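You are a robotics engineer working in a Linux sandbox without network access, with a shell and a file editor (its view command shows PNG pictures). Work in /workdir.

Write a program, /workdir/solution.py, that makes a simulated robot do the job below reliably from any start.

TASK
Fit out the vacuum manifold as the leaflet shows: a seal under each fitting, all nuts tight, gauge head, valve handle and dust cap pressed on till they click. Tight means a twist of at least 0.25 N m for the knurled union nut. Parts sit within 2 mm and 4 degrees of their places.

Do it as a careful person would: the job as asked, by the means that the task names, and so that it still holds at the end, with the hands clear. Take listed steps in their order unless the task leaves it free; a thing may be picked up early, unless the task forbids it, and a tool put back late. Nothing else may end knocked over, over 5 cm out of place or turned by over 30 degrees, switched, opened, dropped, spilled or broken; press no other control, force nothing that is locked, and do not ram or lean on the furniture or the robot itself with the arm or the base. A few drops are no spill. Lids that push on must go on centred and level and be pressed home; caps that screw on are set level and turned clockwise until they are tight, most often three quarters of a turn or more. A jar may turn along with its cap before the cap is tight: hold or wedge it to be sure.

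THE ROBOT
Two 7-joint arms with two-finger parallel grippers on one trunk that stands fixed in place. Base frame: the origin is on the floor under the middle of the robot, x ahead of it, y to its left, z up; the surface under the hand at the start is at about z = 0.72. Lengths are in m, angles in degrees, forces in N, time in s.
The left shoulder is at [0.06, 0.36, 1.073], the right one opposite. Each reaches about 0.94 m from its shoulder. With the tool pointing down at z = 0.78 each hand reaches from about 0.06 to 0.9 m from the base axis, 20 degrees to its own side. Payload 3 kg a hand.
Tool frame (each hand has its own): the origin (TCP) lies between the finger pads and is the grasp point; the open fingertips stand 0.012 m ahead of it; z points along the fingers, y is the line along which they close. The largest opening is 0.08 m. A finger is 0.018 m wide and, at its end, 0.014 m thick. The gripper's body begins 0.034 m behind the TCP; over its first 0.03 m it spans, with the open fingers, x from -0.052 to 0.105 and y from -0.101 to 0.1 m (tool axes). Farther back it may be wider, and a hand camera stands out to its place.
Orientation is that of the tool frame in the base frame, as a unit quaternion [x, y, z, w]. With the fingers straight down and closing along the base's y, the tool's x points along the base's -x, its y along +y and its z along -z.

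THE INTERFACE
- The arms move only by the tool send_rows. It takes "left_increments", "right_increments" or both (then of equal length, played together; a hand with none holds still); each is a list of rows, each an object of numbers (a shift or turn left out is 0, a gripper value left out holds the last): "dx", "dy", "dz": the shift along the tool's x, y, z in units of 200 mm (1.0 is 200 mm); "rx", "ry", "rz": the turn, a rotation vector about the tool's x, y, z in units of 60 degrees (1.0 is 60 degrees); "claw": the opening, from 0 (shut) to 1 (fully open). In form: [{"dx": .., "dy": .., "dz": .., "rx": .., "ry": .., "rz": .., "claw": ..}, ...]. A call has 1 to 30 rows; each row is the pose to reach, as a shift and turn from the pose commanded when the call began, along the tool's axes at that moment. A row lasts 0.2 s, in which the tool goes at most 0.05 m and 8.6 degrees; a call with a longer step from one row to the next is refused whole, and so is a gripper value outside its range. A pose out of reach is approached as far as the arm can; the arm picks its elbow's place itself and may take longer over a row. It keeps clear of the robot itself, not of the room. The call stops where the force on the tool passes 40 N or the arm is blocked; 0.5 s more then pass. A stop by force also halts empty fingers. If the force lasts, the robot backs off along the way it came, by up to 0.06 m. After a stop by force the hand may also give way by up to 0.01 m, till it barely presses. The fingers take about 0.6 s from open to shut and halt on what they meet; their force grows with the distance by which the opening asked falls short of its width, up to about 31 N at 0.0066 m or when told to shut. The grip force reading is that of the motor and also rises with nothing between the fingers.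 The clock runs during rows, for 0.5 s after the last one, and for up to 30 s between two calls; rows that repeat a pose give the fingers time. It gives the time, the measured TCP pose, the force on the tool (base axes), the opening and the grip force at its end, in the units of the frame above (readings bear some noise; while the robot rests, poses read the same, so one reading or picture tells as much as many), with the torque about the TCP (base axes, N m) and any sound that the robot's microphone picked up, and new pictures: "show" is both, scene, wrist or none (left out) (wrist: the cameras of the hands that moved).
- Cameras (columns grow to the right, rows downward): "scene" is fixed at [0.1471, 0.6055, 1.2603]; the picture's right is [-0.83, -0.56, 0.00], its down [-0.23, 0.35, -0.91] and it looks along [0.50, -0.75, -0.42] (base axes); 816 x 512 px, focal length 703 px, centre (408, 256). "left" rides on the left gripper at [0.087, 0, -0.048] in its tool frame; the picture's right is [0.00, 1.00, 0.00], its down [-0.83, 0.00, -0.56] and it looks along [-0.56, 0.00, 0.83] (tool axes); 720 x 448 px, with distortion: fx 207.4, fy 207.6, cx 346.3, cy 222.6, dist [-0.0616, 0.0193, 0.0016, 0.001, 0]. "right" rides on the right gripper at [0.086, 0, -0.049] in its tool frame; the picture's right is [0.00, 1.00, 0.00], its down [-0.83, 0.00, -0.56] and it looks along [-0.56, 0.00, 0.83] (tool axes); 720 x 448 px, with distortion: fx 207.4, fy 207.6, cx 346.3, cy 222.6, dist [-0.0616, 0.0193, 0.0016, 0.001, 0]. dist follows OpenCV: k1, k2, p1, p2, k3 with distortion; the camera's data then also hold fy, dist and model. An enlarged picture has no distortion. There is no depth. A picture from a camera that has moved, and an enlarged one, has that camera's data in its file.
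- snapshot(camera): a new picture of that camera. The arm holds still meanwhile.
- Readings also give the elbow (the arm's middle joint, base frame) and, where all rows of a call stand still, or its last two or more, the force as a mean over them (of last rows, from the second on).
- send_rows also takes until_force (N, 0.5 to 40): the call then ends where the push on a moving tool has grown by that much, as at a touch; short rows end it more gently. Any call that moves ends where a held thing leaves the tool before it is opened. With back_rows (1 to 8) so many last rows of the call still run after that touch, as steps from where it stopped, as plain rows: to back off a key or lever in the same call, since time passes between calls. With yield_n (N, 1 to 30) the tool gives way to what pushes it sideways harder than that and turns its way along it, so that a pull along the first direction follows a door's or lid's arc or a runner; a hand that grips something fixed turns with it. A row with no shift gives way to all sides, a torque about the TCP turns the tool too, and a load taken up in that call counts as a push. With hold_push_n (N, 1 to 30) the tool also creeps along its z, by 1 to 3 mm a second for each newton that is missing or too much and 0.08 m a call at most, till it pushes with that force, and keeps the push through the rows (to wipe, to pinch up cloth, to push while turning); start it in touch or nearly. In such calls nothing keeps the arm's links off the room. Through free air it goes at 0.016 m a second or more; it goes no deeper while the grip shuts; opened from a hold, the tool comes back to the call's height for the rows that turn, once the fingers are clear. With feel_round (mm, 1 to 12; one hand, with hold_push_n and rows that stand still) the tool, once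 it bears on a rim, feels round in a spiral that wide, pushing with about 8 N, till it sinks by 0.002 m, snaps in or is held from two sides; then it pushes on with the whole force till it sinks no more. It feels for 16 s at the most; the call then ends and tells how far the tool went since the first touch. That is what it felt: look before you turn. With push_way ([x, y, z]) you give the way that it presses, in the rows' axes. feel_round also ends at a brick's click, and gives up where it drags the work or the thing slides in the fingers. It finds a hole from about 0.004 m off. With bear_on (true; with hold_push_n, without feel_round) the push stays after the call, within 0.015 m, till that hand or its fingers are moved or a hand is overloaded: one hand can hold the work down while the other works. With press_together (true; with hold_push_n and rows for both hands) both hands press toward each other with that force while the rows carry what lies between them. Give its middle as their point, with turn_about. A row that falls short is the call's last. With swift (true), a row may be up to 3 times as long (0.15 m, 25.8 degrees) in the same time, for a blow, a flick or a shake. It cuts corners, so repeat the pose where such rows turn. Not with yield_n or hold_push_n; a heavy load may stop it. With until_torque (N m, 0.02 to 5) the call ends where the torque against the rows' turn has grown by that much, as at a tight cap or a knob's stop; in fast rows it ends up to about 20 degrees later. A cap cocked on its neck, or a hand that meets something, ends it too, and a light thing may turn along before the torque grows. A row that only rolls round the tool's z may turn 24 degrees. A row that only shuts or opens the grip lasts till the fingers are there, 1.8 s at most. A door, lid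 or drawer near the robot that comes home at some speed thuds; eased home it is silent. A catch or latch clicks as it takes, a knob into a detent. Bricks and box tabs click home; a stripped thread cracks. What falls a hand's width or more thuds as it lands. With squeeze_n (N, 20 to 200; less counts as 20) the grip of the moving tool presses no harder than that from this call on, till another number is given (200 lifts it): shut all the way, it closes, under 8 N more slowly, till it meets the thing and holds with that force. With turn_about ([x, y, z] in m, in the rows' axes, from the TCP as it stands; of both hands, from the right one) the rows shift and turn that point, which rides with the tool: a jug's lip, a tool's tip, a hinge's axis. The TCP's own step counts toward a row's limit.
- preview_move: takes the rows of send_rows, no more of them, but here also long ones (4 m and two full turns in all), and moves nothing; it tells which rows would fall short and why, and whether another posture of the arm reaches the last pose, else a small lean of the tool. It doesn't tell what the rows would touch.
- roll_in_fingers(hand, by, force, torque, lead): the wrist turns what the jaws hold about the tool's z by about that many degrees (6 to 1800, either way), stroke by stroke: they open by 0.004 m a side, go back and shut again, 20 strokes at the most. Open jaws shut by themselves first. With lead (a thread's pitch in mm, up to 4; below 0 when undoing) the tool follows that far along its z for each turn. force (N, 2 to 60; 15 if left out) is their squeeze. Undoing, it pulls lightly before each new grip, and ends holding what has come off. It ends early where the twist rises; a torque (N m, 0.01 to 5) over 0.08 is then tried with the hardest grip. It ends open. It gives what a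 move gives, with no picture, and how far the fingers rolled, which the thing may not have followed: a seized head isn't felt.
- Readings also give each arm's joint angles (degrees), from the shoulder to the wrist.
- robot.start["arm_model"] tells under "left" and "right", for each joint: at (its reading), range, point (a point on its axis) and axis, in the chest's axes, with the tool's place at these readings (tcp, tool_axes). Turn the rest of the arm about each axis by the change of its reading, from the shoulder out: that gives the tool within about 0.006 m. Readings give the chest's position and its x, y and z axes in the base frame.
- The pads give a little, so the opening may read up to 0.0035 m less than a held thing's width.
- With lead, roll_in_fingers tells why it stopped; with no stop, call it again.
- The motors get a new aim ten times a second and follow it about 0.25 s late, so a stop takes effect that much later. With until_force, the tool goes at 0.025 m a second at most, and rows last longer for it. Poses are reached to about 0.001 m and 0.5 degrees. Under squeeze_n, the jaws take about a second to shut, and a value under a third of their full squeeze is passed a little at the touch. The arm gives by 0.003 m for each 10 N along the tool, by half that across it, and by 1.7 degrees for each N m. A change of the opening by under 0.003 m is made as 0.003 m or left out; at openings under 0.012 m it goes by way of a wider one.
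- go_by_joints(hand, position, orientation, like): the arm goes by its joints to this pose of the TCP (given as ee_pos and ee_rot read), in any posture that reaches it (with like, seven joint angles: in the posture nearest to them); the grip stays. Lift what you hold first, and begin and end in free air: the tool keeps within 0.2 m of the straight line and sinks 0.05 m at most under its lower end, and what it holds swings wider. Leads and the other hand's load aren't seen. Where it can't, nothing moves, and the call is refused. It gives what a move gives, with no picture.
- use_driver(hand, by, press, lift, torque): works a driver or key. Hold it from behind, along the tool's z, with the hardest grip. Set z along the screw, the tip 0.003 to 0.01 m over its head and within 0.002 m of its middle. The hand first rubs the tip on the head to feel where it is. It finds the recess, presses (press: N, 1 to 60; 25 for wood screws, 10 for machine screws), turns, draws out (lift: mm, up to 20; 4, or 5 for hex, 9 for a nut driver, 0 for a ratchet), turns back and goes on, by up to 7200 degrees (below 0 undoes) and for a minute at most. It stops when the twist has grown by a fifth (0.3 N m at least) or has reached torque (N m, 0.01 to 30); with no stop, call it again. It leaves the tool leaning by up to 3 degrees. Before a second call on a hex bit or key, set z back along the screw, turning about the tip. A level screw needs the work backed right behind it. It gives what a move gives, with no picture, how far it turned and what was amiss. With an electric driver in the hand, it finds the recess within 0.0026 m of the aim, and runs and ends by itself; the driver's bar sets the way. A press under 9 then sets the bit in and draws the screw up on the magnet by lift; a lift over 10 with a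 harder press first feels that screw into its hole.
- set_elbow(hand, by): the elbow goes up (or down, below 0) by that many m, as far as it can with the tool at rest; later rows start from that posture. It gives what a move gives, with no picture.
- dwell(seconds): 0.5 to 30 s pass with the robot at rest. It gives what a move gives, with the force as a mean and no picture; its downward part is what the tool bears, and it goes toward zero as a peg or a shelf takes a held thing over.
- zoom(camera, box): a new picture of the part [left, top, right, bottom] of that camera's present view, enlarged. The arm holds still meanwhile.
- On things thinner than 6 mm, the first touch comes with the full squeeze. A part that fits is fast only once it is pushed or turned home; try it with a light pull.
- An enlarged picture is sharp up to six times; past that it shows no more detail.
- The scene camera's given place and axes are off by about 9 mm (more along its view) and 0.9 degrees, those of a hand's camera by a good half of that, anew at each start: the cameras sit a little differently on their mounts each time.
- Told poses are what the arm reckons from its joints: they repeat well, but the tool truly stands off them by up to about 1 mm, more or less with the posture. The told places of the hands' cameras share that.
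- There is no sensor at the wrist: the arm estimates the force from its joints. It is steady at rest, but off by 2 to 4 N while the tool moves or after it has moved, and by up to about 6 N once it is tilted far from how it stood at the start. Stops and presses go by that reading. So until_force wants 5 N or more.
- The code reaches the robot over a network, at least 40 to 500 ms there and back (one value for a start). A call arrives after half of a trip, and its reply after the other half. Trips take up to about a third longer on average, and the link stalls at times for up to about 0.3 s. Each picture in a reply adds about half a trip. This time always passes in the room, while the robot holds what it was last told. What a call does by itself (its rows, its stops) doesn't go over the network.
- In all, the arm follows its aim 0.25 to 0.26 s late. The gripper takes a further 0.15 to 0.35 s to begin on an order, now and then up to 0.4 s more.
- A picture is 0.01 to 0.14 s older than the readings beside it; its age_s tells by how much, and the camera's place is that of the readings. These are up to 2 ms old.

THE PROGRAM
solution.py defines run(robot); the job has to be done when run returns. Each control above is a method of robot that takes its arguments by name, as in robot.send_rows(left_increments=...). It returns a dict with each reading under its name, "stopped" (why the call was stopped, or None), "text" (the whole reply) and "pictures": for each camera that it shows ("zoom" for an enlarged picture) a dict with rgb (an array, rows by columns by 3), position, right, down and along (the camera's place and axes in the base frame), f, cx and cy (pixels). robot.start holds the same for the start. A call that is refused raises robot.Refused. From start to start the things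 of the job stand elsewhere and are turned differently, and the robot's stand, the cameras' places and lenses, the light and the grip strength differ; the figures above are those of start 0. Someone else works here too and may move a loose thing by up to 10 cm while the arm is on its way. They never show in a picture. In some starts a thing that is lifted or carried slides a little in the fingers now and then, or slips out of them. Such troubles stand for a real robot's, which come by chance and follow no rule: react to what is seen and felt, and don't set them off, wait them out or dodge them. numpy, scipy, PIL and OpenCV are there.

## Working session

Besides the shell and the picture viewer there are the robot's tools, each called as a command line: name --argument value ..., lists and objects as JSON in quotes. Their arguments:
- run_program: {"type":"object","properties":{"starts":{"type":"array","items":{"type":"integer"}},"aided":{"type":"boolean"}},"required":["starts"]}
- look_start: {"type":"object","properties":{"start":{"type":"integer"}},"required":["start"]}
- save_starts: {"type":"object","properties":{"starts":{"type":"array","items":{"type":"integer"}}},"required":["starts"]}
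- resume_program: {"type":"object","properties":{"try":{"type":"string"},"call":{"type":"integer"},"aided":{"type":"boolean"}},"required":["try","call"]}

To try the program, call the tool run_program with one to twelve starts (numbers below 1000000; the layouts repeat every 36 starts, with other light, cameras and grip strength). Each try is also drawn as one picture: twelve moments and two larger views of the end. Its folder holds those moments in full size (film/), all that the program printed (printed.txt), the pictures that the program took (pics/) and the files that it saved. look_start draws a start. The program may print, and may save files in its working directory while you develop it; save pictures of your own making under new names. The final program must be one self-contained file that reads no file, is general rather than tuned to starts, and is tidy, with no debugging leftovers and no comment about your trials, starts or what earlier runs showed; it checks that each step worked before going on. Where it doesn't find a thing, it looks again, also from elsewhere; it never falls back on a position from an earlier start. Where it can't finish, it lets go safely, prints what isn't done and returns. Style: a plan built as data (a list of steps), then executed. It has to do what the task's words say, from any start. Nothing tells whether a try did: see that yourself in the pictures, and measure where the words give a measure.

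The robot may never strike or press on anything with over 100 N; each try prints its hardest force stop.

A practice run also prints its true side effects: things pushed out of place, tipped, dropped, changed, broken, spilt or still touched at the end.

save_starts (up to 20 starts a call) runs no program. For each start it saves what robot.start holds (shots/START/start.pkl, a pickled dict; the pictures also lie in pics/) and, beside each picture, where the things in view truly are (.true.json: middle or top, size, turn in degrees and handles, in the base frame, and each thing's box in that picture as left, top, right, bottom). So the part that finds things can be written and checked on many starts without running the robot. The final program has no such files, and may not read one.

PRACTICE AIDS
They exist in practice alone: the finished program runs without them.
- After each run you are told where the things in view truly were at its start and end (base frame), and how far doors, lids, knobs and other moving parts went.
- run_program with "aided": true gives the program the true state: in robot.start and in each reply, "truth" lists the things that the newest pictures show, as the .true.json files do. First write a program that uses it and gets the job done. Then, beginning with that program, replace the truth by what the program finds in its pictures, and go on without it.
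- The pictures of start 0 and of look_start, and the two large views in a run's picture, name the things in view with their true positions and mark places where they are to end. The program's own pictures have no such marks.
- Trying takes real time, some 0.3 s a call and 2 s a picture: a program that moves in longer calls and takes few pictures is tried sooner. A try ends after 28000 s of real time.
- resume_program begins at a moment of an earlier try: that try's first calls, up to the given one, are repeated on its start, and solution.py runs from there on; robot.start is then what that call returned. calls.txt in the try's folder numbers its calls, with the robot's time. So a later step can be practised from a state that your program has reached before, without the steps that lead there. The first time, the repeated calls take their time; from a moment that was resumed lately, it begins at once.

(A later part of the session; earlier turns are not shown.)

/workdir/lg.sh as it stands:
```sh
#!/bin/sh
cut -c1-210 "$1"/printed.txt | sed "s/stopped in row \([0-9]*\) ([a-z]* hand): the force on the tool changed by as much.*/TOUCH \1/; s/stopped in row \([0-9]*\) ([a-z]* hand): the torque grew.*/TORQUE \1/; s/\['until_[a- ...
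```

run_program --starts '[0,1,2,3]' --aided true

```text
start 0: the program ran to its end; ended at 1034 s after 647 calls; force stops 0; side effects: none; picture: runs/018_start0/film.png
truly, at the start (base frame, m): centring seal middle [0.75, 0.109, 0.726], turned -126.0 degrees; sensor tube middle [0.672, 0.01, 0.747], turned -148.0 degrees; centring seal middle [0.754, 0.24, 0.726], turned -31.0 degrees; brass vent valve middle [0.786, -0.401, 0.744], turned -115.0 degrees; centring seal middle [0.842, 0.157, 0.726], turned -38.0 degrees; copper hose barb middle [0.808, 0.065, 0.747], turned -21.0 degrees; centring seal middle [0.667, -0.057, 0.726], turned 20.0 degrees; blue blanking stub middle [0.657, -0.145, 0.737], turned -22.0 degrees; knurled union nut middle [0.631, 0.084, 0.731], turned 172.0 degrees; knurled union nut middle [0.607, -0.375, 0.731], turned 98.0 degrees; knurled union nut middle [0.891, -0.489, 0.731], turned -152.0 degrees; knurled union nut middle [0.656, -0.251, 0.731], turned 33.0 degrees; green gauge head middle [0.548, -0.238, 0.742], turned 153.0 degrees; black valve handle middle [0.596, -0.014, 0.727], turned -157.0 degrees; red dust cap middle [0.462, -0.085, 0.73], turned 134.0 degrees; black grooved roller middle [0.655, 0.302, 0.74], turned -90.0 degrees
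truly, at the end (base frame, m): centring seal middle [0.775, -0.11, 0.798], turned -49.0 degrees; sensor tube middle [0.776, -0.033, 0.827], turned -24.0 degrees; centring seal middle [0.775, -0.033, 0.798], turned 111.0 degrees; brass vent valve middle [0.775, -0.11, 0.824], turned -107.0 degrees; centring seal middle [0.776, -0.267, 0.798], turned -9.0 degrees; copper hose barb middle [0.776, -0.189, 0.827], turned -103.0 degrees; centring seal middle [0.776, -0.189, 0.798], turned -115.0 degrees; blue blanking stub middle [0.775, -0.267, 0.817], turned -23.0 degrees; knurled union nut middle [0.775, -0.033, 0.799], turned -56.0 degrees; knurled union nut middle [0.775, -0.189, 0.799], turned -136.0 degrees; knurled union nut middle [0.775, -0.267, 0.799], turned 34.0 degrees; knurled union nut middle [0.775, -0.111, 0.799], turned -174.0 degrees; green gauge head middle [0.776, -0.033, 0.862], turned 63.0 degrees; black valve handle middle [0.775, -0.11, 0.844], turned -129.0 degrees; red dust cap middle [0.776, -0.189, 0.849], turned 134.0 degrees; black grooved roller middle [0.655, 0.47, 0.74], turned -90.0 degrees
ect #84 ['0.45', '0.47'] (array([595.3, -13.7, 720. ]), 0) err [-0.7  0.3  0.5] tilt 0
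 963.8     send r n1 z 734.6 yaw 0 e [-0.1 -0.5  0.1] f [-1.1  0.5  1.1] tz 0.21 w 34.0 []  
 970.5   load #85 0.43 sh 0.91 moved [0.2 0.2 0.4] turn 0.1 err [-0.6 -0.5  0. ] tilt 1
 970.5   pile #86 0.42 sh 0.97 [-0.1 -0.1  0. ] seat z 853.5
 976.7     send r n7 z 853.1 yaw 40 e [0.8 0.6 3.6] f [-5.2 -2.4  5.5] tz 0.13 w 33.7 ['until_force']  
 978.4     send r n1 z 853.2 yaw 40 e [0.8 0.6 3.7] f [-2.2 -0.8  1.1] tz 0.10 w 44.6 []  
 979.4     send r n1 z 878.6 yaw 40 e [ 0.1 -0.2  0.1] f [-1.5 -0.6  0.1] tz 0.00 w 44.6 []  
 979.4   confirm #87 0.43 sh 1.00 [ 0.4  0.4 -0.4] tilt 0.4 err [-0.9 -0.3 -0.4] tilt 0
 979.4 STEP press home the valve handle on port VENT call 612
 981.1     send r n1 z 888.4 yaw 40 e [-0.2  0.2 -0.2] f [-0.4 -0.6 -0.5] tz -0.21 w 44.6 []  
 989.9     send r n26 z 864.5 yaw 0 e [ 0.9 -0.2 26. ] f [-1.2  0.3  2.5] tz -0.06 w 0.0 ['until_force'] stopped in row 19 (right hand): the force on the tool changed by as much as HEARD snap
 991.4     send r n1 z 888.2 yaw 0 e [-0.6 -0.1 -0.3] f [-0.2  0.3  1. ] tz -0.21 w 50.5 []  
 991.4   confirm #88 0.51 sh 1.00 [0.3 0.3 0.5] tilt 0.4 err [-0.1 -0.4  0.5] tilt 0
 991.4 STEP set the dust cap on port PUMP call 619
 991.4  carry dust cap [462.1 -85.5 720. ] ax [0. 0. 1.] r y0 l0 c0.0 > r y0 l-0 c0.0 held [0. 0. 4.] call 620
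 997.0   inspect #89 ['0.61', '0.74'] (array([461.7, -85.1, 720. ]), 0) err [-0.3 -0.1  0. ] tilt 0
1001.0     send r n1 z 734.0 yaw 0 e [ 0.1 -0.2  0. ] f [-0.4  0.3  1.7] tz 0.08 w 19.8 []  
1008.3   load #90 0.65 sh 0.59 moved [ 0.1 -0.8  0.1] turn 0.2 err [-0.1  0.1 -0.5] tilt 0
1008.3   pile #91 0.43 sh 0.98 [ 0.  -0.2  0. ] seat z 853.6
1016.2     send r n9 z 852.9 yaw 0 e [1.  0.1 3.3] f [-1.  -1.   5.8] tz 0.17 w 19.8 ['until_force']  
1017.8     send r n1 z 853.0 yaw 0 e [0.9 0.1 3.4] f [-0.1  0.1  1.4] tz 0.17 w 30.7 []  
1018.9   confirm #92 0.65 sh 1.00 [ 1.7 -0.3 -0.9] tilt 0.3 err [ 0.3 -0.  -0.4] tilt 0
1018.9 STEP press home the dust cap on port PUMP call 640
1027.3     send r n26 z 871.6 yaw -0 e [ 0.3  0.2 27.1] f [-2.1 -2.   3. ] tz 0.00 w 0.0 ['until_force'] stopped in row 20 (right hand): the force on the tool changed by as much as HEARD snap
1028.7     send r n1 z 892.9 yaw 0 e [-0.7 -0.4 -1.6] f [-1.3 -2.   0.5] tz -0.16 w 50.2 []  
1028.7   confirm #93 0.75 sh 1.00 [ 1.4 -0.   1. ] tilt 0.4 err [-0.1  0.2 -0.5] tilt 0
The manifold is fitted out.
1034.0 END cpu 69

start 1: the program ran to its end; ended at 1034 s after 573 calls; force stops 0; side effects: none; picture: runs/018_start1/film.png
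truly, at the start (base frame, m): centring seal middle [0.573, 0.058, 0.726], turned -8.0 degrees; sensor tube middle [0.801, 0.231, 0.747], turned -178.0 degrees; centring seal middle [0.584, -0.037, 0.726], turned -81.0 degrees; brass vent valve middle [0.75, -0.09, 0.744], turned -177.0 degrees; centring seal middle [0.613, 0.12, 0.726], turned -118.0 degrees; copper hose barb middle [0.659, 0.179, 0.747], turned -111.0 degrees; centring seal middle [0.505, -0.174, 0.726], turned 77.0 degrees; blue blanking stub middle [0.746, -0.19, 0.737], turned -89.0 degrees; knurled union nut middle [0.717, -0.467, 0.731], turned -61.0 degrees; knurled union nut middle [0.535, -0.467, 0.731], turned -3.0 degrees; knurled union nut middle [0.557, -0.285, 0.731], turned -84.0 degrees; knurled union nut middle [0.589, -0.392, 0.731], turned -41.0 degrees; green gauge head middle [0.681, -0.342, 0.742], turned 82.0 degrees; black valve handle middle [0.833, 0.085, 0.727], turned -153.0 degrees; red dust cap middle [0.574, 0.179, 0.73], turned 27.0 degrees; black grooved roller middle [0.555, 0.302, 0.74], turned -90.0 degrees
truly, at the end (base frame, m): centring seal middle [0.676, -0.111, 0.798], turned -8.0 degrees; sensor tube middle [0.675, -0.032, 0.827], turned 82.0 degrees; centring seal middle [0.675, -0.19, 0.798], turned 169.0 degrees; brass vent valve middle [0.676, -0.111, 0.824], turned -167.0 degrees; centring seal middle [0.675, -0.033, 0.798], turned -137.0 degrees; copper hose barb middle [0.675, -0.19, 0.827], turned -106.0 degrees; centring seal middle [0.675, -0.267, 0.798], turned 75.0 degrees; blue blanking stub middle [0.675, -0.267, 0.817], turned -89.0 degrees; knurled union nut middle [0.675, -0.267, 0.799], turned 139.0 degrees; knurled union nut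 middle [0.675, -0.189, 0.799], turned 170.0 degrees; knurled union nut middle [0.675, -0.033, 0.799], turned 90.0 degrees; knurled union nut middle [0.675, -0.111, 0.799], turned 145.0 degrees; green gauge head middle [0.675, -0.032, 0.862], turned 131.0 degrees; black valve handle middle [0.833, 0.085, 0.727], turned -153.0 degrees; red dust cap middle [0.574, 0.179, 0.73], turned 27.0 degrees; black grooved roller middle [0.555, 0.47, 0.74], turned -90.0 degrees
 4.9] tz 0.02 w 0.0 ['until_force'] stopped in row 23 (right hand): the force on the tool changed by as much as HEARD snap
 970.2     send r n1 z 923.7 yaw 0 e [-0.8  0.3 -0.6] f [ 1.2 -0.1  0.1] tz -0.13 w 50.3 []  
 970.2   confirm #81 0.82 sh 1.00 [ 0.9  0.6 -1.2] tilt 0.1 err [-0.  -1.3  0.2] tilt 0
 970.2 STEP set the valve handle on port VENT call 560
 978.3  carry valve handle [832.1  84.8 720. ] ax [0. 0. 1.] l y-50 l20 c0.9 > l y20 l20 c0.9 held [0.3 0.  9.9] call 562
 984.6   inspect #82 ['0.28', '0.29'] None err [-1.  -0.5  0.5] tilt 0
Trying to set the valve handle on port VENT: the valve handle is not where it was.
 984.6 STEP set the valve handle on port VENT call 564
 989.0  searched; missing [] pic 83
 989.0  carry valve handle [833.3  84.7 735. ] ax [ 0.  0. -1.] l y-190 l-44 c3.8 > ASIDE l y-10 l30 c7.3 held [-5.3  0.   8.3] call 567
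1005.8   inspect #84 ['0.14', '0.20'] None err [-0.9 -0.8  0.5] tilt 0
Trying to set the valve handle on port VENT: the valve handle is not where it was.
1005.8 STEP set the valve handle on port VENT call 569
1014.2  searched; missing [] pic 85
1014.2  carry valve handle [712.8 -64.7 735.5] ax [-1. -0.  0.] NONE call 572
Trying to set the valve handle on port VENT: no hand gets at the valve handle.
1014.2 STEP set the valve handle on port VENT call 572
1014.2  carry valve handle [712.8 -64.7 735.5] ax [-1. -0.  0.] NONE call 572
Trying to set the valve handle on port VENT: no hand gets at the valve handle.
1014.2 STEP set the valve handle on port VENT call 572
1014.2  carry valve handle [712.8 -64.7 735.5] ax [-1. -0.  0.] NONE call 572
Trying to set the valve handle on port VENT: no hand gets at the valve handle.
1014.2 STEP set the valve handle on port VENT call 572
1014.2  carry valve handle [712.8 -64.7 735.5] ax [-1. -0.  0.] NONE call 572
Trying to set the valve handle on port VENT: no hand gets at the valve handle.
1014.2 STEP set the valve handle on port VENT call 572
1014.2  carry valve handle [712.8 -64.7 735.5] ax [-1. -0.  0.] NONE call 572
Trying to set the valve handle on port VENT: no hand gets at the valve handle.
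1014.2 STEP set the valve handle on port VENT call 572
1014.2  carry valve handle [712.8 -64.7 735.5] ax [-1. -0.  0.] NONE call 572
Trying to set the valve handle on port VENT: no hand gets at the valve handle.
Not done: set the valve handle on port VENT; press home the valve handle on port VENT; set the dust cap on port PUMP; press home the dust cap on port PUMP.
1034.0 END cpu 86

start 2: the program ran to its end; ended at 1232 s after 708 calls; force stops 0; side effects: none; picture: runs/018_start2/film.png
truly, at the start (base frame, m): centring seal middle [0.566, 0.221, 0.726], turned -114.0 degrees; sensor tube middle [0.544, 0.069, 0.747], turned 101.0 degrees; centring seal middle [0.718, 0.221, 0.726], turned -19.0 degrees; brass vent valve middle [0.537, -0.34, 0.744], turned 117.0 degrees; centring seal middle [0.573, -0.102, 0.726], turned 4.0 degrees; copper hose barb middle [0.802, 0.095, 0.747], turned -47.0 degrees; centring seal middle [0.705, 0.159, 0.726], turned 105.0 degrees; blue blanking stub middle [0.608, -0.311, 0.737], turned 145.0 degrees; knurled union nut middle [0.6, -0.025, 0.731], turned -80.0 degrees; knurled union nut middle [0.493, -0.242, 0.731], turned -91.0 degrees; knurled union nut middle [0.442, -0.131, 0.731], turned 176.0 degrees; knurled union nut middle [0.47, -0.382, 0.731], turned -78.0 degrees; green gauge head middle [0.696, -0.453, 0.742], turned -14.0 degrees; black valve handle middle [0.506, -0.081, 0.727], turned -1.0 degrees; red dust cap middle [0.407, 0.098, 0.73], turned 48.0 degrees; black grooved roller middle [0.555, 0.302, 0.74], turned -90.0 degrees
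truly, at the end (base frame, m): centring seal middle [0.675, -0.033, 0.798], turned -23.0 degrees; sensor tube middle [0.675, -0.032, 0.827], turned -54.0 degrees; centring seal middle [0.675, -0.111, 0.798], turned 10.0 degrees; brass vent valve middle [0.675, -0.112, 0.824], turned 117.0 degrees; centring seal middle [0.675, -0.267, 0.798], turned 8.0 degrees; copper hose barb middle [0.674, -0.189, 0.827], turned 133.0 degrees; centring seal middle [0.675, -0.189, 0.798], turned 21.0 degrees; blue blanking stub middle [0.675, -0.267, 0.817], turned 115.0 degrees; knurled union nut middle [0.675, -0.033, 0.799], turned 66.0 degrees; knurled union nut middle [0.675, -0.189, 0.799], turned 99.0 degrees; knurled union nut middle [0.675, -0.111, 0.799], turned -3.0 degrees; knurled union nut middle [0.675, -0.267, 0.799], turned 123.0 degrees; green gauge head middle [0.675, -0.032, 0.862], turned -44.0 degrees; black valve handle middle [0.675, -0.112, 0.844], turned 39.0 degrees; red dust cap middle [0.674, -0.189, 0.848], turned 29.0 degrees; black grooved roller middle [0.555, 0.47, 0.74], turned -90.0 degrees
l_force'] stopped in row 7 (right hand): the force on the tool changed by as much as  
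1159.9     send r n1 z 852.4 yaw 40 e [0. 0. 0.] f [-1.1  0.2 -0.6] tz 0.14 w 45.1 []  
1161.0     send r n1 z 876.7 yaw 40 e [-0.1 -0.5 -1.2] f [ 0.4 -1.2  0.1] tz 0.26 w 45.1 []  
1161.0   confirm #100 0.45 sh 1.00 [ 0.8 -0.5 -0.1] tilt 0.2 err [-1.9 -1.  -0.1] tilt 0
1161.0 STEP press home the valve handle on port VENT call 666
1163.2     send r n1 z 889.8 yaw 40 e [-0.3  0.1  0.4] f [ 0.2 -0.1  0.6] tz 0.07 w 45.1 []  
1171.3     send r n26 z 863.6 yaw 0 e [-0.2  0.2 25.1] f [-1.9 -1.9  1.9] tz 0.13 w 0.0 ['until_force'] stopped in row 18 (right hand): the force on the tool changed by as much as HEARD snap
1173.0     send r n1 z 888.2 yaw 0 e [ 0.2 -0.1 -0.3] f [0.2 0.3 0.1] tz -0.03 w 49.9 []  
1173.0   confirm #101 0.49 sh 1.00 [ 0.8 -0.9  0.4] tilt 0.2 err [-0.9 -0.4  0.4] tilt 0
1173.0 STEP set the dust cap on port PUMP call 672
1173.0  carry dust cap [406.8  96.  720. ] ax [0. 0. 1.] r y20 l0 c0.1 > r y0 l-0 c0.0 held [0. 0. 4.] call 673
1180.1   inspect #102 ['0.42', '0.65'] (array([406.1,  96.1, 719.5]), 1) err [-1.1 -2.   0. ] tilt 0
1185.6     send r n1 z 732.9 yaw 20 e [-0.1  0.3 -0.6] f [ 0.  -0.4 -1.7] tz 0.12 w 19.6 []  
1194.1   load #103 0.56 sh 0.60 moved [-0.1 -1.1 -0.7] turn 0.0 err [-0.9 -0.2 -0.5] tilt 0
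1194.1   pile #104 0.37 sh 0.99 [ 0.2 -0.   0. ] seat z 852.2
1200.7     send r n9 z 865.1 yaw -0 e [ 0.4  0.4 16.9] f [-1.3 -0.9  2.2] tz -0.01 w 19.6 ['until_force'] stopped in row 5 (right hand): the force on the tool changed by as much as  
1201.8   load #105 0.60 sh 0.59 moved [-0.   0.   0.3] turn 0.0 err [-1.4 -0.5 -0.7] tilt 1
1201.8   pile #106 0.35 sh 0.99 [-0.6 -0.2  0. ] seat z 852.5
1211.5     send r n9 z 851.8 yaw 0 e [ 0.7 -0.4  3.3] f [-2.  -0.3  5.9] tz 0.21 w 19.6 ['until_force']  
1213.5     send r n1 z 851.9 yaw 0 e [ 0.6 -0.3  3.4] f [-1.1  0.1  1.1] tz 0.22 w 30.6 []  
1214.7   confirm #107 0.63 sh 1.00 [ 0.7 -0.1 -1. ] tilt 0.5 err [ 0.2 -0.6 -0.5] tilt 0
1214.7 STEP press home the dust cap on port PUMP call 701
1224.2     send r n26 z 869.6 yaw -0 e [ 0.6 -0.  25.1] f [-0.1 -0.3  3.3] tz 0.12 w 0.0 ['until_force'] stopped in row 19 (right hand): the force on the tool changed by as much as HEARD snap
1225.9     send r n1 z 893.2 yaw 0 e [-0.5 -0.3 -1.3] f [-0.1  0.7  0.1] tz 0.08 w 49.6 []  
1225.9   confirm #108 0.74 sh 1.00 [-0.1 -0.2 -0.2] tilt 0.7 err [-0.6 -0.7 -0.7] tilt 0
The manifold is fitted out.
1231.3 END cpu 63

start 3: the program ran to its end; ended at 891 s after 627 calls; force stops 0; side effects: none; picture: runs/018_start3/film.png
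truly, at the start (base frame, m): centring seal middle [0.818, 0.073, 0.726], turned 160.0 degrees; sensor tube middle [0.616, -0.169, 0.747], turned 11.0 degrees; centring seal middle [0.602, -0.241, 0.726], turned 121.0 degrees; brass vent valve middle [0.644, -0.312, 0.744], turned -167.0 degrees; centring seal middle [0.539, 0.094, 0.726], turned -7.0 degrees; copper hose barb middle [0.623, 0.062, 0.747], turned -54.0 degrees; centring seal middle [0.559, -0.424, 0.726], turned 124.0 degrees; blue blanking stub middle [0.682, -0.229, 0.737], turned 54.0 degrees; knurled union nut middle [0.758, -0.521, 0.731], turned 70.0 degrees; knurled union nut middle [0.644, -0.404, 0.731], turned 79.0 degrees; knurled union nut middle [0.591, -0.511, 0.731], turned 17.0 degrees; knurled union nut middle [0.886, -0.572, 0.731], turned 127.0 degrees; green gauge head middle [0.656, -0.577, 0.742], turned 1.0 degrees; black valve handle middle [0.567, -0.014, 0.727], turned 62.0 degrees; red dust cap middle [0.707, 0.148, 0.73], turned 162.0 degrees; black grooved roller middle [0.655, 0.202, 0.74], turned -90.0 degrees
truly, at the end (base frame, m): centring seal middle [0.775, -0.211, 0.798], turned 107.0 degrees; sensor tube middle [0.776, -0.133, 0.827], turned 66.0 degrees; centring seal middle [0.775, -0.289, 0.798], turned -9.0 degrees; brass vent valve middle [0.776, -0.211, 0.824], turned 179.0 degrees; centring seal middle [0.775, -0.133, 0.798], turned -119.0 degrees; copper hose barb middle [0.776, -0.289, 0.827], turned -11.0 degrees; centring seal middle [0.775, -0.367, 0.798], turned 124.0 degrees; blue blanking stub middle [0.776, -0.367, 0.817], turned 54.0 degrees; knurled union nut middle [0.775, -0.289, 0.799], turned -93.0 degrees; knurled union nut middle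 [0.775, -0.133, 0.799], turned -165.0 degrees; knurled union nut middle [0.775, -0.211, 0.799], turned 88.0 degrees; knurled union nut middle [0.775, -0.367, 0.799], turned -52.0 degrees; green gauge head middle [0.776, -0.133, 0.862], turned 1.0 degrees; black valve handle middle [0.776, -0.211, 0.844], turned 101.0 degrees; red dust cap middle [0.776, -0.289, 0.848], turned 81.0 degrees; black grooved roller middle [0.655, 0.37, 0.74], turned -90.0 degrees
', '0.38'] (array([567.1, -12.8, 720. ]), 0) err [0.1 1.2 0.5] tilt 0
 815.8     send r n1 z 734.8 yaw 0 e [-0.1 -0.   0.3] f [-0.2  1.3  0.2] tz 0.07 w 34.0 []  
 822.7   load #87 0.36 sh 0.92 moved [ 0.4  0.  -0.6] turn -0.1 err [0.1 1.4 1. ] tilt 0
 822.7   pile #88 0.26 sh 0.98 [ 0.6 -0.5  0. ] seat z 852.7
 828.7     send r n7 z 852.7 yaw 40 e [-0.1 -0.3  4. ] f [-2.3 -0.7  8. ] tz 0.14 w 34.0 ['until_force']  
 830.7     send r n1 z 852.8 yaw 40 e [-0.1 -0.3  4.1] f [-0.4  2.   0.8] tz 0.11 w 45.1 []  
 831.7     send r n1 z 878.3 yaw 40 e [-0.3  0.1  0.6] f [-0.4  1.   0.8] tz -0.12 w 45.1 []  
 831.7   confirm #89 0.36 sh 1.00 [ 0.4 -0.3  0.3] tilt 0.0 err [-0.5  1.2  0.3] tilt 0
 831.7 STEP press home the valve handle on port VENT call 590
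 833.1     send r n1 z 888.6 yaw 40 e [-0.3  0.3 -0.5] f [-0.8  0.7 -0.1] tz -0.15 w 45.1 []  
 841.6     send r n26 z 864.0 yaw 0 e [ 1.2  0.1 25.5] f [-0.1  0.5  3.5] tz -0.09 w 0.0 ['until_force'] stopped in row 20 (right hand): the force on the tool changed by as much as HEARD snap
 842.9     send r n1 z 887.3 yaw 0 e [-1.   0.2 -1.2] f [-0.7  0.8  0.8] tz -0.19 w 50.1 []  
 842.9   confirm #90 0.42 sh 1.00 [ 0.6 -0.7  1. ] tilt 0.1 err [-0.3  0.9  1. ] tilt 0
 842.9 STEP set the dust cap on port PUMP call 597
 842.9  carry dust cap [708.1 150.1 720. ] ax [0. 0. 1.] r y80 l20 c1.4 > r y0 l20 c0.8 held [-2.7  0.   9.9] call 598
 852.5   inspect #91 ['0.50', '0.57'] (array([707.3, 150. , 720. ]), 0) err [0.3 2.  0. ] tilt 0
 856.7     send r n1 z 738.8 yaw 80 e [0.2 0.4 0.4] f [ 0.6  1.  -0.6] tz -0.09 w 19.6 []  
 866.2   load #92 0.45 sh 0.63 moved [ 1.4  0.7 -1.3] turn 0.0 err [-0.1  2.   0.4] tilt 0
 866.2   pile #93 0.42 sh 0.98 [0. 0. 0.] seat z 857.6
 873.4     send r n9 z 856.9 yaw 0 e [ 0.4 -0.2  3.3] f [-2.4  1.5  5.7] tz -0.07 w 19.6 ['until_force']  
 875.0     send r n1 z 857.0 yaw 0 e [ 0.3 -0.2  3.4] f [-0.4  2.1  0.3] tz -0.13 w 30.6 []  
 875.8   confirm #94 0.52 sh 1.00 [ 1.9 -0.1 -0.6] tilt 0.2 err [ 1.1  1.5 -0.1] tilt 0
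 875.8 STEP press home the dust cap on port PUMP call 619
 885.1     send r n26 z 870.0 yaw 0 e [ 0.  -0.5 25.5] f [-1.2  1.1  4.6] tz -0.08 w 0.0 ['until_force'] stopped in row 21 (right hand): the force on the tool changed by as much as HEARD snap
 886.5     send r n1 z 892.9 yaw 0 e [-0.5 -0.  -1.6] f [-0.3  1.4  0. ] tz -0.11 w 49.7 []  
 886.5   confirm #95 0.65 sh 1.00 [ 1.4 -0.3 -0.2] tilt 0.4 err [ 0.6  1.3 -0.7] tilt 0
The manifold is fitted out.
 891.3 END cpu 62
```

```bash
cd /workdir && for s in 0 1 2 3; do echo == $s; grep -v "send " runs/018_start$s/printed.txt | grep -E "Trying|searched|survey|STEP" | cut -c1-150 | awk '{printf "%s | ", $0} END {print ""}' | sed 's/STEP //g; s/ on port / /g; s/call //g; s/  */ /g; s/the //g'; done; ls runs/018_start1/pics | tail -20
```

```text
== 0
 0.0 find manifold and parts 0 | 72.5 survey [ 774.8 -32.7 796. 774.4 -266.7 796. ] [array([ 2.3, 3. , -6.8, 4.9, 1.8, 0.9]), array([ 3. , 8.2, 6.9, 6.3, 4.2, -0.8])] | 72.5 clear way 37 | 72.5 set seal GAUGE 37 | 127.2 set seal VENT 55 | Trying to set seal VENT: seal is not to be made out in fingers. | 157.1 set seal VENT 71 | Trying to set seal VENT: left arm does not get to its place. | 169.2 set seal VENT 80 | Trying to set seal VENT: something is in way of seal. | 175.8 set seal VENT 85 | 180.2 searched; missing [] pic 26 | 236.1 set seal PUMP 122 | 256.4 set seal SPARE 139 | 279.7 set sensor tube GAUGE 159 | 303.6 set vent valve VENT 179 | 335.2 set hose barb PUMP 203 | 398.4 set blanking stub SPARE 236 | 420.4 set union nut GAUGE 254 | 448.9 tighten union nut GAUGE 274 | 521.0 set union nut VENT 312 | 554.7 tighten union nut VENT 335 | 661.1 set union nut PUMP 405 | 690.3 tighten union nut PUMP 425 | 760.3 set union nut SPARE 463 | Trying to set union nut SPARE: union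 nut slipped out of right hand. | 783.0 set union nut SPARE 475 | 786.8 searched; missing [] pic 73 | 815.0 tighten union nut SPARE 498 | 916.3 set gauge head GAUGE 567 | 942.7 press home gauge head GAUGE 587 | 954.5 set valve handle VENT 593 | 979.4 press home valve handle VENT 612 | 991.4 set dust cap PUMP 619 | 1018.9 press home dust cap PUMP 640 | 
== 1
 0.0 find manifold and parts 0 | 78.7 survey [ 674.1 -33.9 796. 674.7 -267.9 796. ] [array([ 3.4, 1.3, -0.7, 0.7, 3.6, 2.3]), array([ 1. , -1.5, 5.1, 2.9, 2.2, 1.5])] | 78.7 clear way 37 | 127.3 set seal GAUGE 48 | 164.8 set seal VENT 71 | 209.0 set seal PUMP 100 | 234.3 set seal SPARE 119 | 258.9 set sensor tube GAUGE 137 | 297.7 set vent valve VENT 161 | 331.5 set hose barb PUMP 181 | 364.1 set blanking stub SPARE 202 | 392.6 set union nut GAUGE 223 | Trying to set union nut GAUGE: union nut slipped out of right hand. | 408.3 set union nut GAUGE 234 | 411.3 searched; missing [] pic 54 | 444.9 tighten union nut GAUGE 258 | 520.8 set union nut VENT 297 | 556.3 tighten union nut VENT 318 | 670.3 set union nut PUMP 387 | 703.0 tighten union nut PUMP 407 | 778.0 set union nut SPARE 445 | 809.4 tighten union nut SPARE 463 | 922.7 set gauge head GAUGE 533 | 958.0 press home gauge head GAUGE 554 | 970.2 set valve handle VENT 560 | Trying to set valve handle VENT: valve handle is not where it was. | 984.6 set valve handle VENT 564 | 989.0 searched; missing [] pic 83 | Trying to set valve handle VENT: valve handle is not where it was. | 1005.8 set valve handle VENT 569 | 1014.2 searched; missing [] pic 85 | Trying to set valve handle VENT: no hand gets at valve handle. | 1014.2 set valve handle VENT 572 | Trying to set valve handle VENT: no hand gets at valve handle. | 1014.2 set valve handle VENT 572 | Trying to set valve handle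 VENT: no hand gets at valve handle. | 1014.2 set valve handle VENT 572 | Trying to set valve handle VENT: no hand gets at valve handle. | 1014.2 set valve handle VENT 572 | Trying to set valve handle VENT: no hand gets at valve handle. | 1014.2 set valve handle VENT 572 | Trying to set valve handle VENT: no hand gets at valve handle. | 
== 2
 0.0 find manifold and parts 0 | 79.8 survey [ 673. -33.5 796. 673.7 -267.5 796. ] [array([-1.5, 4.9, 4. , -2.3, 0. , -1.9]), array([ 4.8, 3.9, -0.6, 1.4, 2.1, 0.7])] | 79.8 clear way 37 | 79.8 set seal GAUGE 37 | 134.0 set seal VENT 56 | 163.9 set seal PUMP 76 | 208.0 set seal SPARE 107 | 246.9 set sensor tube GAUGE 130 | Trying to set sensor tube GAUGE: sensor tube sits askew GAUGE. | 278.2 set sensor tube GAUGE 148 | 311.0 set vent valve VENT 167 | 339.0 set hose barb PUMP 185 | Trying to set hose barb PUMP: left arm does not get to its place. | 388.0 set hose barb PUMP 210 | 426.2 set blanking stub SPARE 233 | 451.9 set union nut GAUGE 252 | 488.7 tighten union nut GAUGE 275 | 561.8 set union nut VENT 310 | 598.9 tighten union nut VENT 332 | 724.9 set union nut PUMP 408 | Trying to set union nut PUMP: union nut has shifted too far in fingers. | 759.6 set union nut PUMP 428 | Trying to set union nut PUMP: union nut has shifted too far in fingers. | 791.6 set union nut PUMP 449 | Trying to set union nut PUMP: union nut lies otherwise than it seemed. | 795.9 set union nut PUMP 453 | 822.9 tighten union nut PUMP 470 | 939.6 set union nut SPARE 533 | 972.5 tighten union nut SPARE 552 | 1087.7 set gauge head GAUGE 621 | 1119.6 press home gauge head GAUGE 640 | 1132.3 set valve handle VENT 646 | 1161.0 press home valve handle VENT 666 | 1173.0 set dust cap PUMP 672 | 1214.7 press home dust cap PUMP 701 | 
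== 3
 0.0 find manifold and parts 0 | 67.3 survey [ 775. -131.5 796. 775.2 -365.5 796. ] [array([ 0.1, 4.6, 2.4, -2.3, -4.8, -3.1]), array([ 5.6, 2.3, -2.8, 0.6, 0.2, -3.9])] | 67.3 clear way 37 | 67.3 set seal GAUGE 37 | 114.6 set seal VENT 61 | 174.6 set seal PUMP 101 | 199.5 set seal SPARE 125 | 221.6 set sensor tube GAUGE 146 | 244.8 set vent valve VENT 167 | 266.4 set hose barb PUMP 187 | 291.8 set blanking stub SPARE 206 | 313.6 set union nut GAUGE 226 | Trying to set union nut GAUGE: union nut slipped out of right hand. | 324.2 set union nut GAUGE 234 | 326.8 searched; missing [] pic 56 | 351.2 tighten union nut GAUGE 255 | 419.4 set union nut VENT 293 | 456.0 tighten union nut VENT 322 | 551.6 set union nut PUMP 391 | 579.3 tighten union nut PUMP 412 | 643.9 set union nut SPARE 453 | 677.5 tighten union nut SPARE 475 | 770.5 set gauge head GAUGE 545 | 798.0 press home gauge head GAUGE 566 | 808.2 set valve handle VENT 572 | 831.7 press home valve handle VENT 590 | 842.9 set dust cap PUMP 597 | 875.8 press home dust cap PUMP 619 | 
581_zoom.json
581_zoom.png
586_zoom.json
586_zoom.png
593_zoom.json
593_zoom.png
594_zoom.json
594_zoom.png
603_zoom.json
603_zoom.png
609_zoom.json
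609_zoom.png
614_zoom.json
614_zoom.png
616_zoom.json
616_zoom.png
619_zoom.json
619_zoom.png
622_zoom.json
622_zoom.png
```

```bash
cd /workdir && ./lg.sh runs/018_start2 | awk '/STEP set the union nut on port GAUGE/{f=1} f{print} /STEP set the union nut on port PUMP/{exit}' | cut -c1-150
```

```text
 451.9 STEP set the union nut on port GAUGE call 252
 451.9 carry union nut [599.8 -27. 720. ] ax [0. 0. 1.] r y0 l0 c0.4 > r y0 l-0 c0.0 held [-3. 0. 16.6] call 253
 460.4 inspect #63 ['0.61', '0.62'] (([598.9, -25.9, 720. ]), 0) err [-1.1 -0.9 0.4] tilt 0
 468.3 send r n1 z 747.5 yaw 0 e [0.7 0.4 -0.5] f [0.1 -1.7 0.1] tz 0.04 w 44.5 
 473.9 load #64 0.69 sh 0.91 moved [0.3 -1. -0.4] turn 0.5 err [-1.7 -0.8 0.5] tilt 0
 473.9 pile #65 0.46 sh 0.84 [0.3 -0.9 0. ] seat z 820.4
 485.8 send r n14 z 822.2 yaw -0 e [-0.8 0.7 5.8] f [0.3 2.1 0.3] tz 0.18 w 43.7 TOUCH 13
 487.4 send r n1 z 822.3 yaw -0 e [0.3 -1.4 0.1] f [0.2 -0.4 0.6] tz 0.14 w 55.7 
 488.7 confirm #66 0.66 sh 0.75 [0.4 -0.2 -0.3] tilt 0.4 err [-1.5 -0.7 0.4] tilt 0
 488.7 STEP tighten the union nut on port GAUGE call 275
 502.9 send r n1 z 819.0 yaw 204 e [-0.3 0.3 -1. ] f [0.6 3.2 -0.3] tz 0.07 w 44.5 
 507.3 send r n15 z 818.9 yaw -48 e [0.9 1. -1.1] f [4.7 3.9 0.9] tz 0.13 w 44.0 
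 509.2 send r n1 z 819.0 yaw -48 e [0.9 1. -1. ] f [0.1 -1.3 1.3] tz 0.04 w 56.0 
 517.4 send r n1 z 819.3 yaw 204 e [-0.7 0.4 -0.7] f [-4.3 0.4 0.1] tz -0.02 w 45.0 
 521.7 send r n15 z 819.0 yaw -48 e [1. 0.4 -1. ] f [5. 4.5 1.2] tz 0.14 w 44.5 
 523.5 send r n1 z 819.1 yaw -48 e [1.1 0.3 -0.9] f [0.2 -1.2 1.3] tz 0.09 w 55.5 
 531.6 send r n1 z 819.1 yaw 204 e [-0.8 0.3 -0.9] f [-3.1 0.9 0.2] tz 0.13 w 44.9 
 535.5 send r n15 z 819.3 yaw -48 e [1.7 -0. -0.7] f [4.9 2.2 0.4] tz -0.02 w 44.7 
 537.3 send r n1 z 819.3 yaw -48 e [1.7 -0.1 -0.7] f [-0.3 -1.3 -0.3] tz -0.03 w 55.7 
 545.2 send r n1 z 818.9 yaw 204 e [-1. 0.2 -1.1] f [-2. 1. -0.4] tz 0.07 w 43.6 
 548.5 send r n15 z 818.8 yaw 34 e [0.7 0.7 -1.2] f [-0.7 -1.3 1.5] tz -0.10 w 44.6 TORQUE 12
 550.0 send r n1 z 818.9 yaw 34 e [0.1 0. 0.1] f [-0.2 -0.1 1.5] tz 0.13 w 55.6 
 556.9 send r n1 z 820.6 yaw 204 e [-0.3 0.5 0.6] f [-1.2 1. 0.7] tz 0.07 w 43.6 
 558.0 send r n1 z 820.7 yaw 201 e [0.6 0.9 0.7] f [0. 1.9 1.2] tz 0.39 w 43.5 
 559.2 send r n1 z 820.8 yaw 198 e [0.1 0.7 0.8] f [-1.7 0.3 2.1] tz 0.67 w 43.6 
 560.7 send r n1 z 820.9 yaw 198 e [0.7 -0.2 0.9] f [-0.1 -0.4 1.3] tz 0.12 w 55.6 
 561.8 confirm #67 0.60 sh 0.75 [0.6 -0.1 0.2] tilt 0.1 err [-1.4 -0.6 0.6] tilt 0
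 561.8 STEP set the union nut on port VENT call 310
 561.8 carry union nut [441.5 -133.3 720. ] ax [0. 0. 1.] r y0 l0 c0.0 > r y30 l-0 c0.1 held [0. 0. 9.6] call 311
 571.1 inspect #68 ['0.57', '0.62'] (([441. , -132.3, 720. ]), 0) err [-1. -1.3 0.4] tilt 0
 577.1 send r n1 z 740.7 yaw 0 e [0.2 -0.3 -0.3] f [-0.6 0. 0. ] tz 0.00 w 45.2 
 584.1 load #69 0.67 sh 0.91 moved [1. -1.1 -0.2] turn 0.2 err [-1.8 -0.6 0.4] tilt 0
 584.1 pile #70 0.37 sh 0.86 [0.6 -0.5 0. ] seat z 813.9
 596.1 send r n11 z 813.3 yaw 30 e [-0. 0.1 3.4] f [0.5 -1.5 1.4] tz 0.16 w 45.2 TOUCH 11
 597.7 send r n1 z 813.4 yaw 30 e [0. 0.1 0.1] f [0.9 -1.4 1.4] tz 0.12 w 55.2 
 598.9 confirm #71 0.65 sh 0.74 [0.5 -0.2 -0.6] tilt 0.4 err [-1.3 -0.7 0.1] tilt 0
 598.9 STEP tighten the union nut on port VENT call 332
 612.1 send r n1 z 813.5 yaw 150 e [0.6 0.9 -0.5] f [3.7 0.5 0.4] tz 0.08 w 45.2 
 614.5 send r n7 z 813.0 yaw 42 e [0.5 1. -1. ] f [1.1 2.9 0.2] tz 0.36 w 45.2 
 616.2 send r n1 z 813.0 yaw 42 e [0.5 0.9 -1. ] f [-0.2 -1. 0.2] tz 0.29 w 55.2 
 622.6 send r n1 z 813.3 yaw 150 e [0.4 1.2 -0.7] f [0. 3.7 0.1] tz -0.05 w 44.8 
 624.9 send r n7 z 812.8 yaw 42 e [-0.3 -0. -1.2] f [-3.6 1.2 -0.4] tz 0.09 w 44.1 
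 626.2 send r n1 z 813.1 yaw 42 e [0.1 -0.4 -0.9] f [-0.6 0. -0.6] tz 0.12 w 55.1 
 632.6 send r n1 z 813.9 yaw 150 e [0.7 0.8 -0.1] f [0.6 2.8 0.5] tz 0.05 w 45.2 
 635.0 send r n7 z 813.3 yaw 42 e [0.8 0.9 -0.7] f [0.2 2.5 0.9] tz 0.06 w 45.2 
 636.7 send r n1 z 813.4 yaw 42 e [0.8 0.9 -0.6] f [-0.5 -1. 0.9] tz 0.05 w 55.2 
 643.2 send r n1 z 813.8 yaw 150 e [0.5 0.9 -0.2] f [0. 2.3 -0.4] tz 0.17 w 44.5 
 645.5 send r n7 z 813.3 yaw 42 e [0.3 0.7 -0.7] f [1.5 2.7 2. ] tz 0.15 w 44.0 
 646.8 send r n1 z 813.7 yaw 42 e [0.4 -0.6 -0.3] f [-0.4 0.2 1.8] tz 0.10 w 55.0 
 653.2 send r n1 z 813.7 yaw 150 e [0.9 0.8 -0.3] f [2.7 3.1 -0.9] tz 0.06 w 45.1 
 655.5 send r n7 z 813.1 yaw 42 e [0.4 0.9 -0.9] f [1.5 1.7 -0.1] tz 0.10 w 45.1 
 657.1 send r n1 z 813.3 yaw 42 e [0.6 -0.7 -0.7] f [0.4 -0.8 0.4] tz 0.09 w 55.1 
 663.7 send r n1 z 813.8 yaw 150 e [0.5 1.2 -0.2] f [1.8 4.3 0. ] tz 0.05 w 44.6 
 666.1 send r n7 z 813.3 yaw 42 e [0.7 0.8 -0.7] f [1.8 5.7 0. ] tz -0.07 w 44.0 
 668.4 send r n1 z 813.3 yaw 42 e [0.7 0.8 -0.7] f [0.2 0.3 0.2] tz -0.04 w 56.0 
 674.8 send r n1 z 813.9 yaw 150 e [0.9 0.8 -0.1] f [5.6 3.2 0.5] tz 0.10 w 45.0 
 677.1 send r n7 z 813.4 yaw 42 e [0.4 0.8 -0.6] f [1. 3. 0.2] tz -0.02 w 45.0 
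 678.4 send r n1 z 813.7 yaw 42 e [0.4 -0.7 -0.3] f [0.7 -0.4 0.4] tz -0.03 w 56.0 
 684.9 send r n1 z 813.3 yaw 150 e [0.4 1.2 -0.7] f [0.5 1.9 -0.9] tz 0.20 w 44.4 
 687.2 send r n7 z 812.9 yaw 42 e [0.2 0.8 -1.1] f [1.4 4.1 0.7] tz 0.16 w 44.0 
 689.0 send r n1 z 813.0 yaw 42 e [0.3 0.8 -1. ] f [0.8 0.3 0.7] tz 0.04 w 56.0 
 695.4 send r n1 z 813.6 yaw 150 e [0.4 1. -0.4] f [0.6 4.8 -0.4] tz 0.00 w 45.0 
 698.3 send r n7 z 813.1 yaw 42 e [-1.2 -0.5 -0.9] f [-3.3 0. -0.3] tz 0.22 w 44.0 
 699.6 send r n1 z 813.8 yaw 42 e [0.3 -0.9 -0.2] f [1.6 -1. -0.2] tz 0.07 w 56.0 
 706.1 send r n1 z 813.4 yaw 150 e [0.9 0.8 -0.6] f [-0.5 0.4 0.1] tz -0.14 w 45.2 
 707.8 send r n7 z 813.5 yaw 122 e [1.1 -0.2 -0.5] f [1.1 -2. 1.7] tz -0.07 w 45.1 TORQUE 4
 709.4 send r n1 z 813.3 yaw 122 e [-1.4 1.7 -0.2] f [0.9 -0.7 0. ] tz 0.02 w 55.1 
 714.9 send r n1 z 814.1 yaw 150 e [-1. 1.9 0.1] f [-0.3 -2.6 1.7] tz 0.11 w 45.2 
 716.1 send r n1 z 814.1 yaw 147 e [-1.1 2. 0.1] f [0.3 -1.9 0.5] tz 0.50 w 45.2 
 717.2 send r n1 z 814.1 yaw 144 e [-1. 2.1 0.1] f [1.2 0.6 0. ] tz 0.31 w 45.2 
 718.3 send r n1 z 814.1 yaw 141 e [-0.9 2.2 0.1] f [1.9 3.1 0.2] tz 0.23 w 45.0 
 719.4 send r n1 z 814.0 yaw 138 e [-1. 2.4 0. ] f [2.7 2.5 0.9] tz 0.20 w 44.6 
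 720.5 send r n1 z 814.0 yaw 135 e [-0.6 2.2 0. ] f [1.8 2.6 0.6] tz -0.10 w 44.3 
 721.7 send r n1 z 814.0 yaw 132 e [-1.1 2.8 0. ] f [3.3 3.8 -0.1] tz 0.20 w 44.0 
 723.8 send r n1 z 813.9 yaw 132 e [-1.1 2.8 -0.1] f [1.2 -0.7 -0.1] tz -0.15 w 55.0 
 724.9 confirm #72 0.60 sh 0.75 [0.4 -0.2 0.2] tilt 0.2 err [-1.4 -0.7 0.6] tilt 0
 724.9 STEP set the union nut on port PUMP call 408
```

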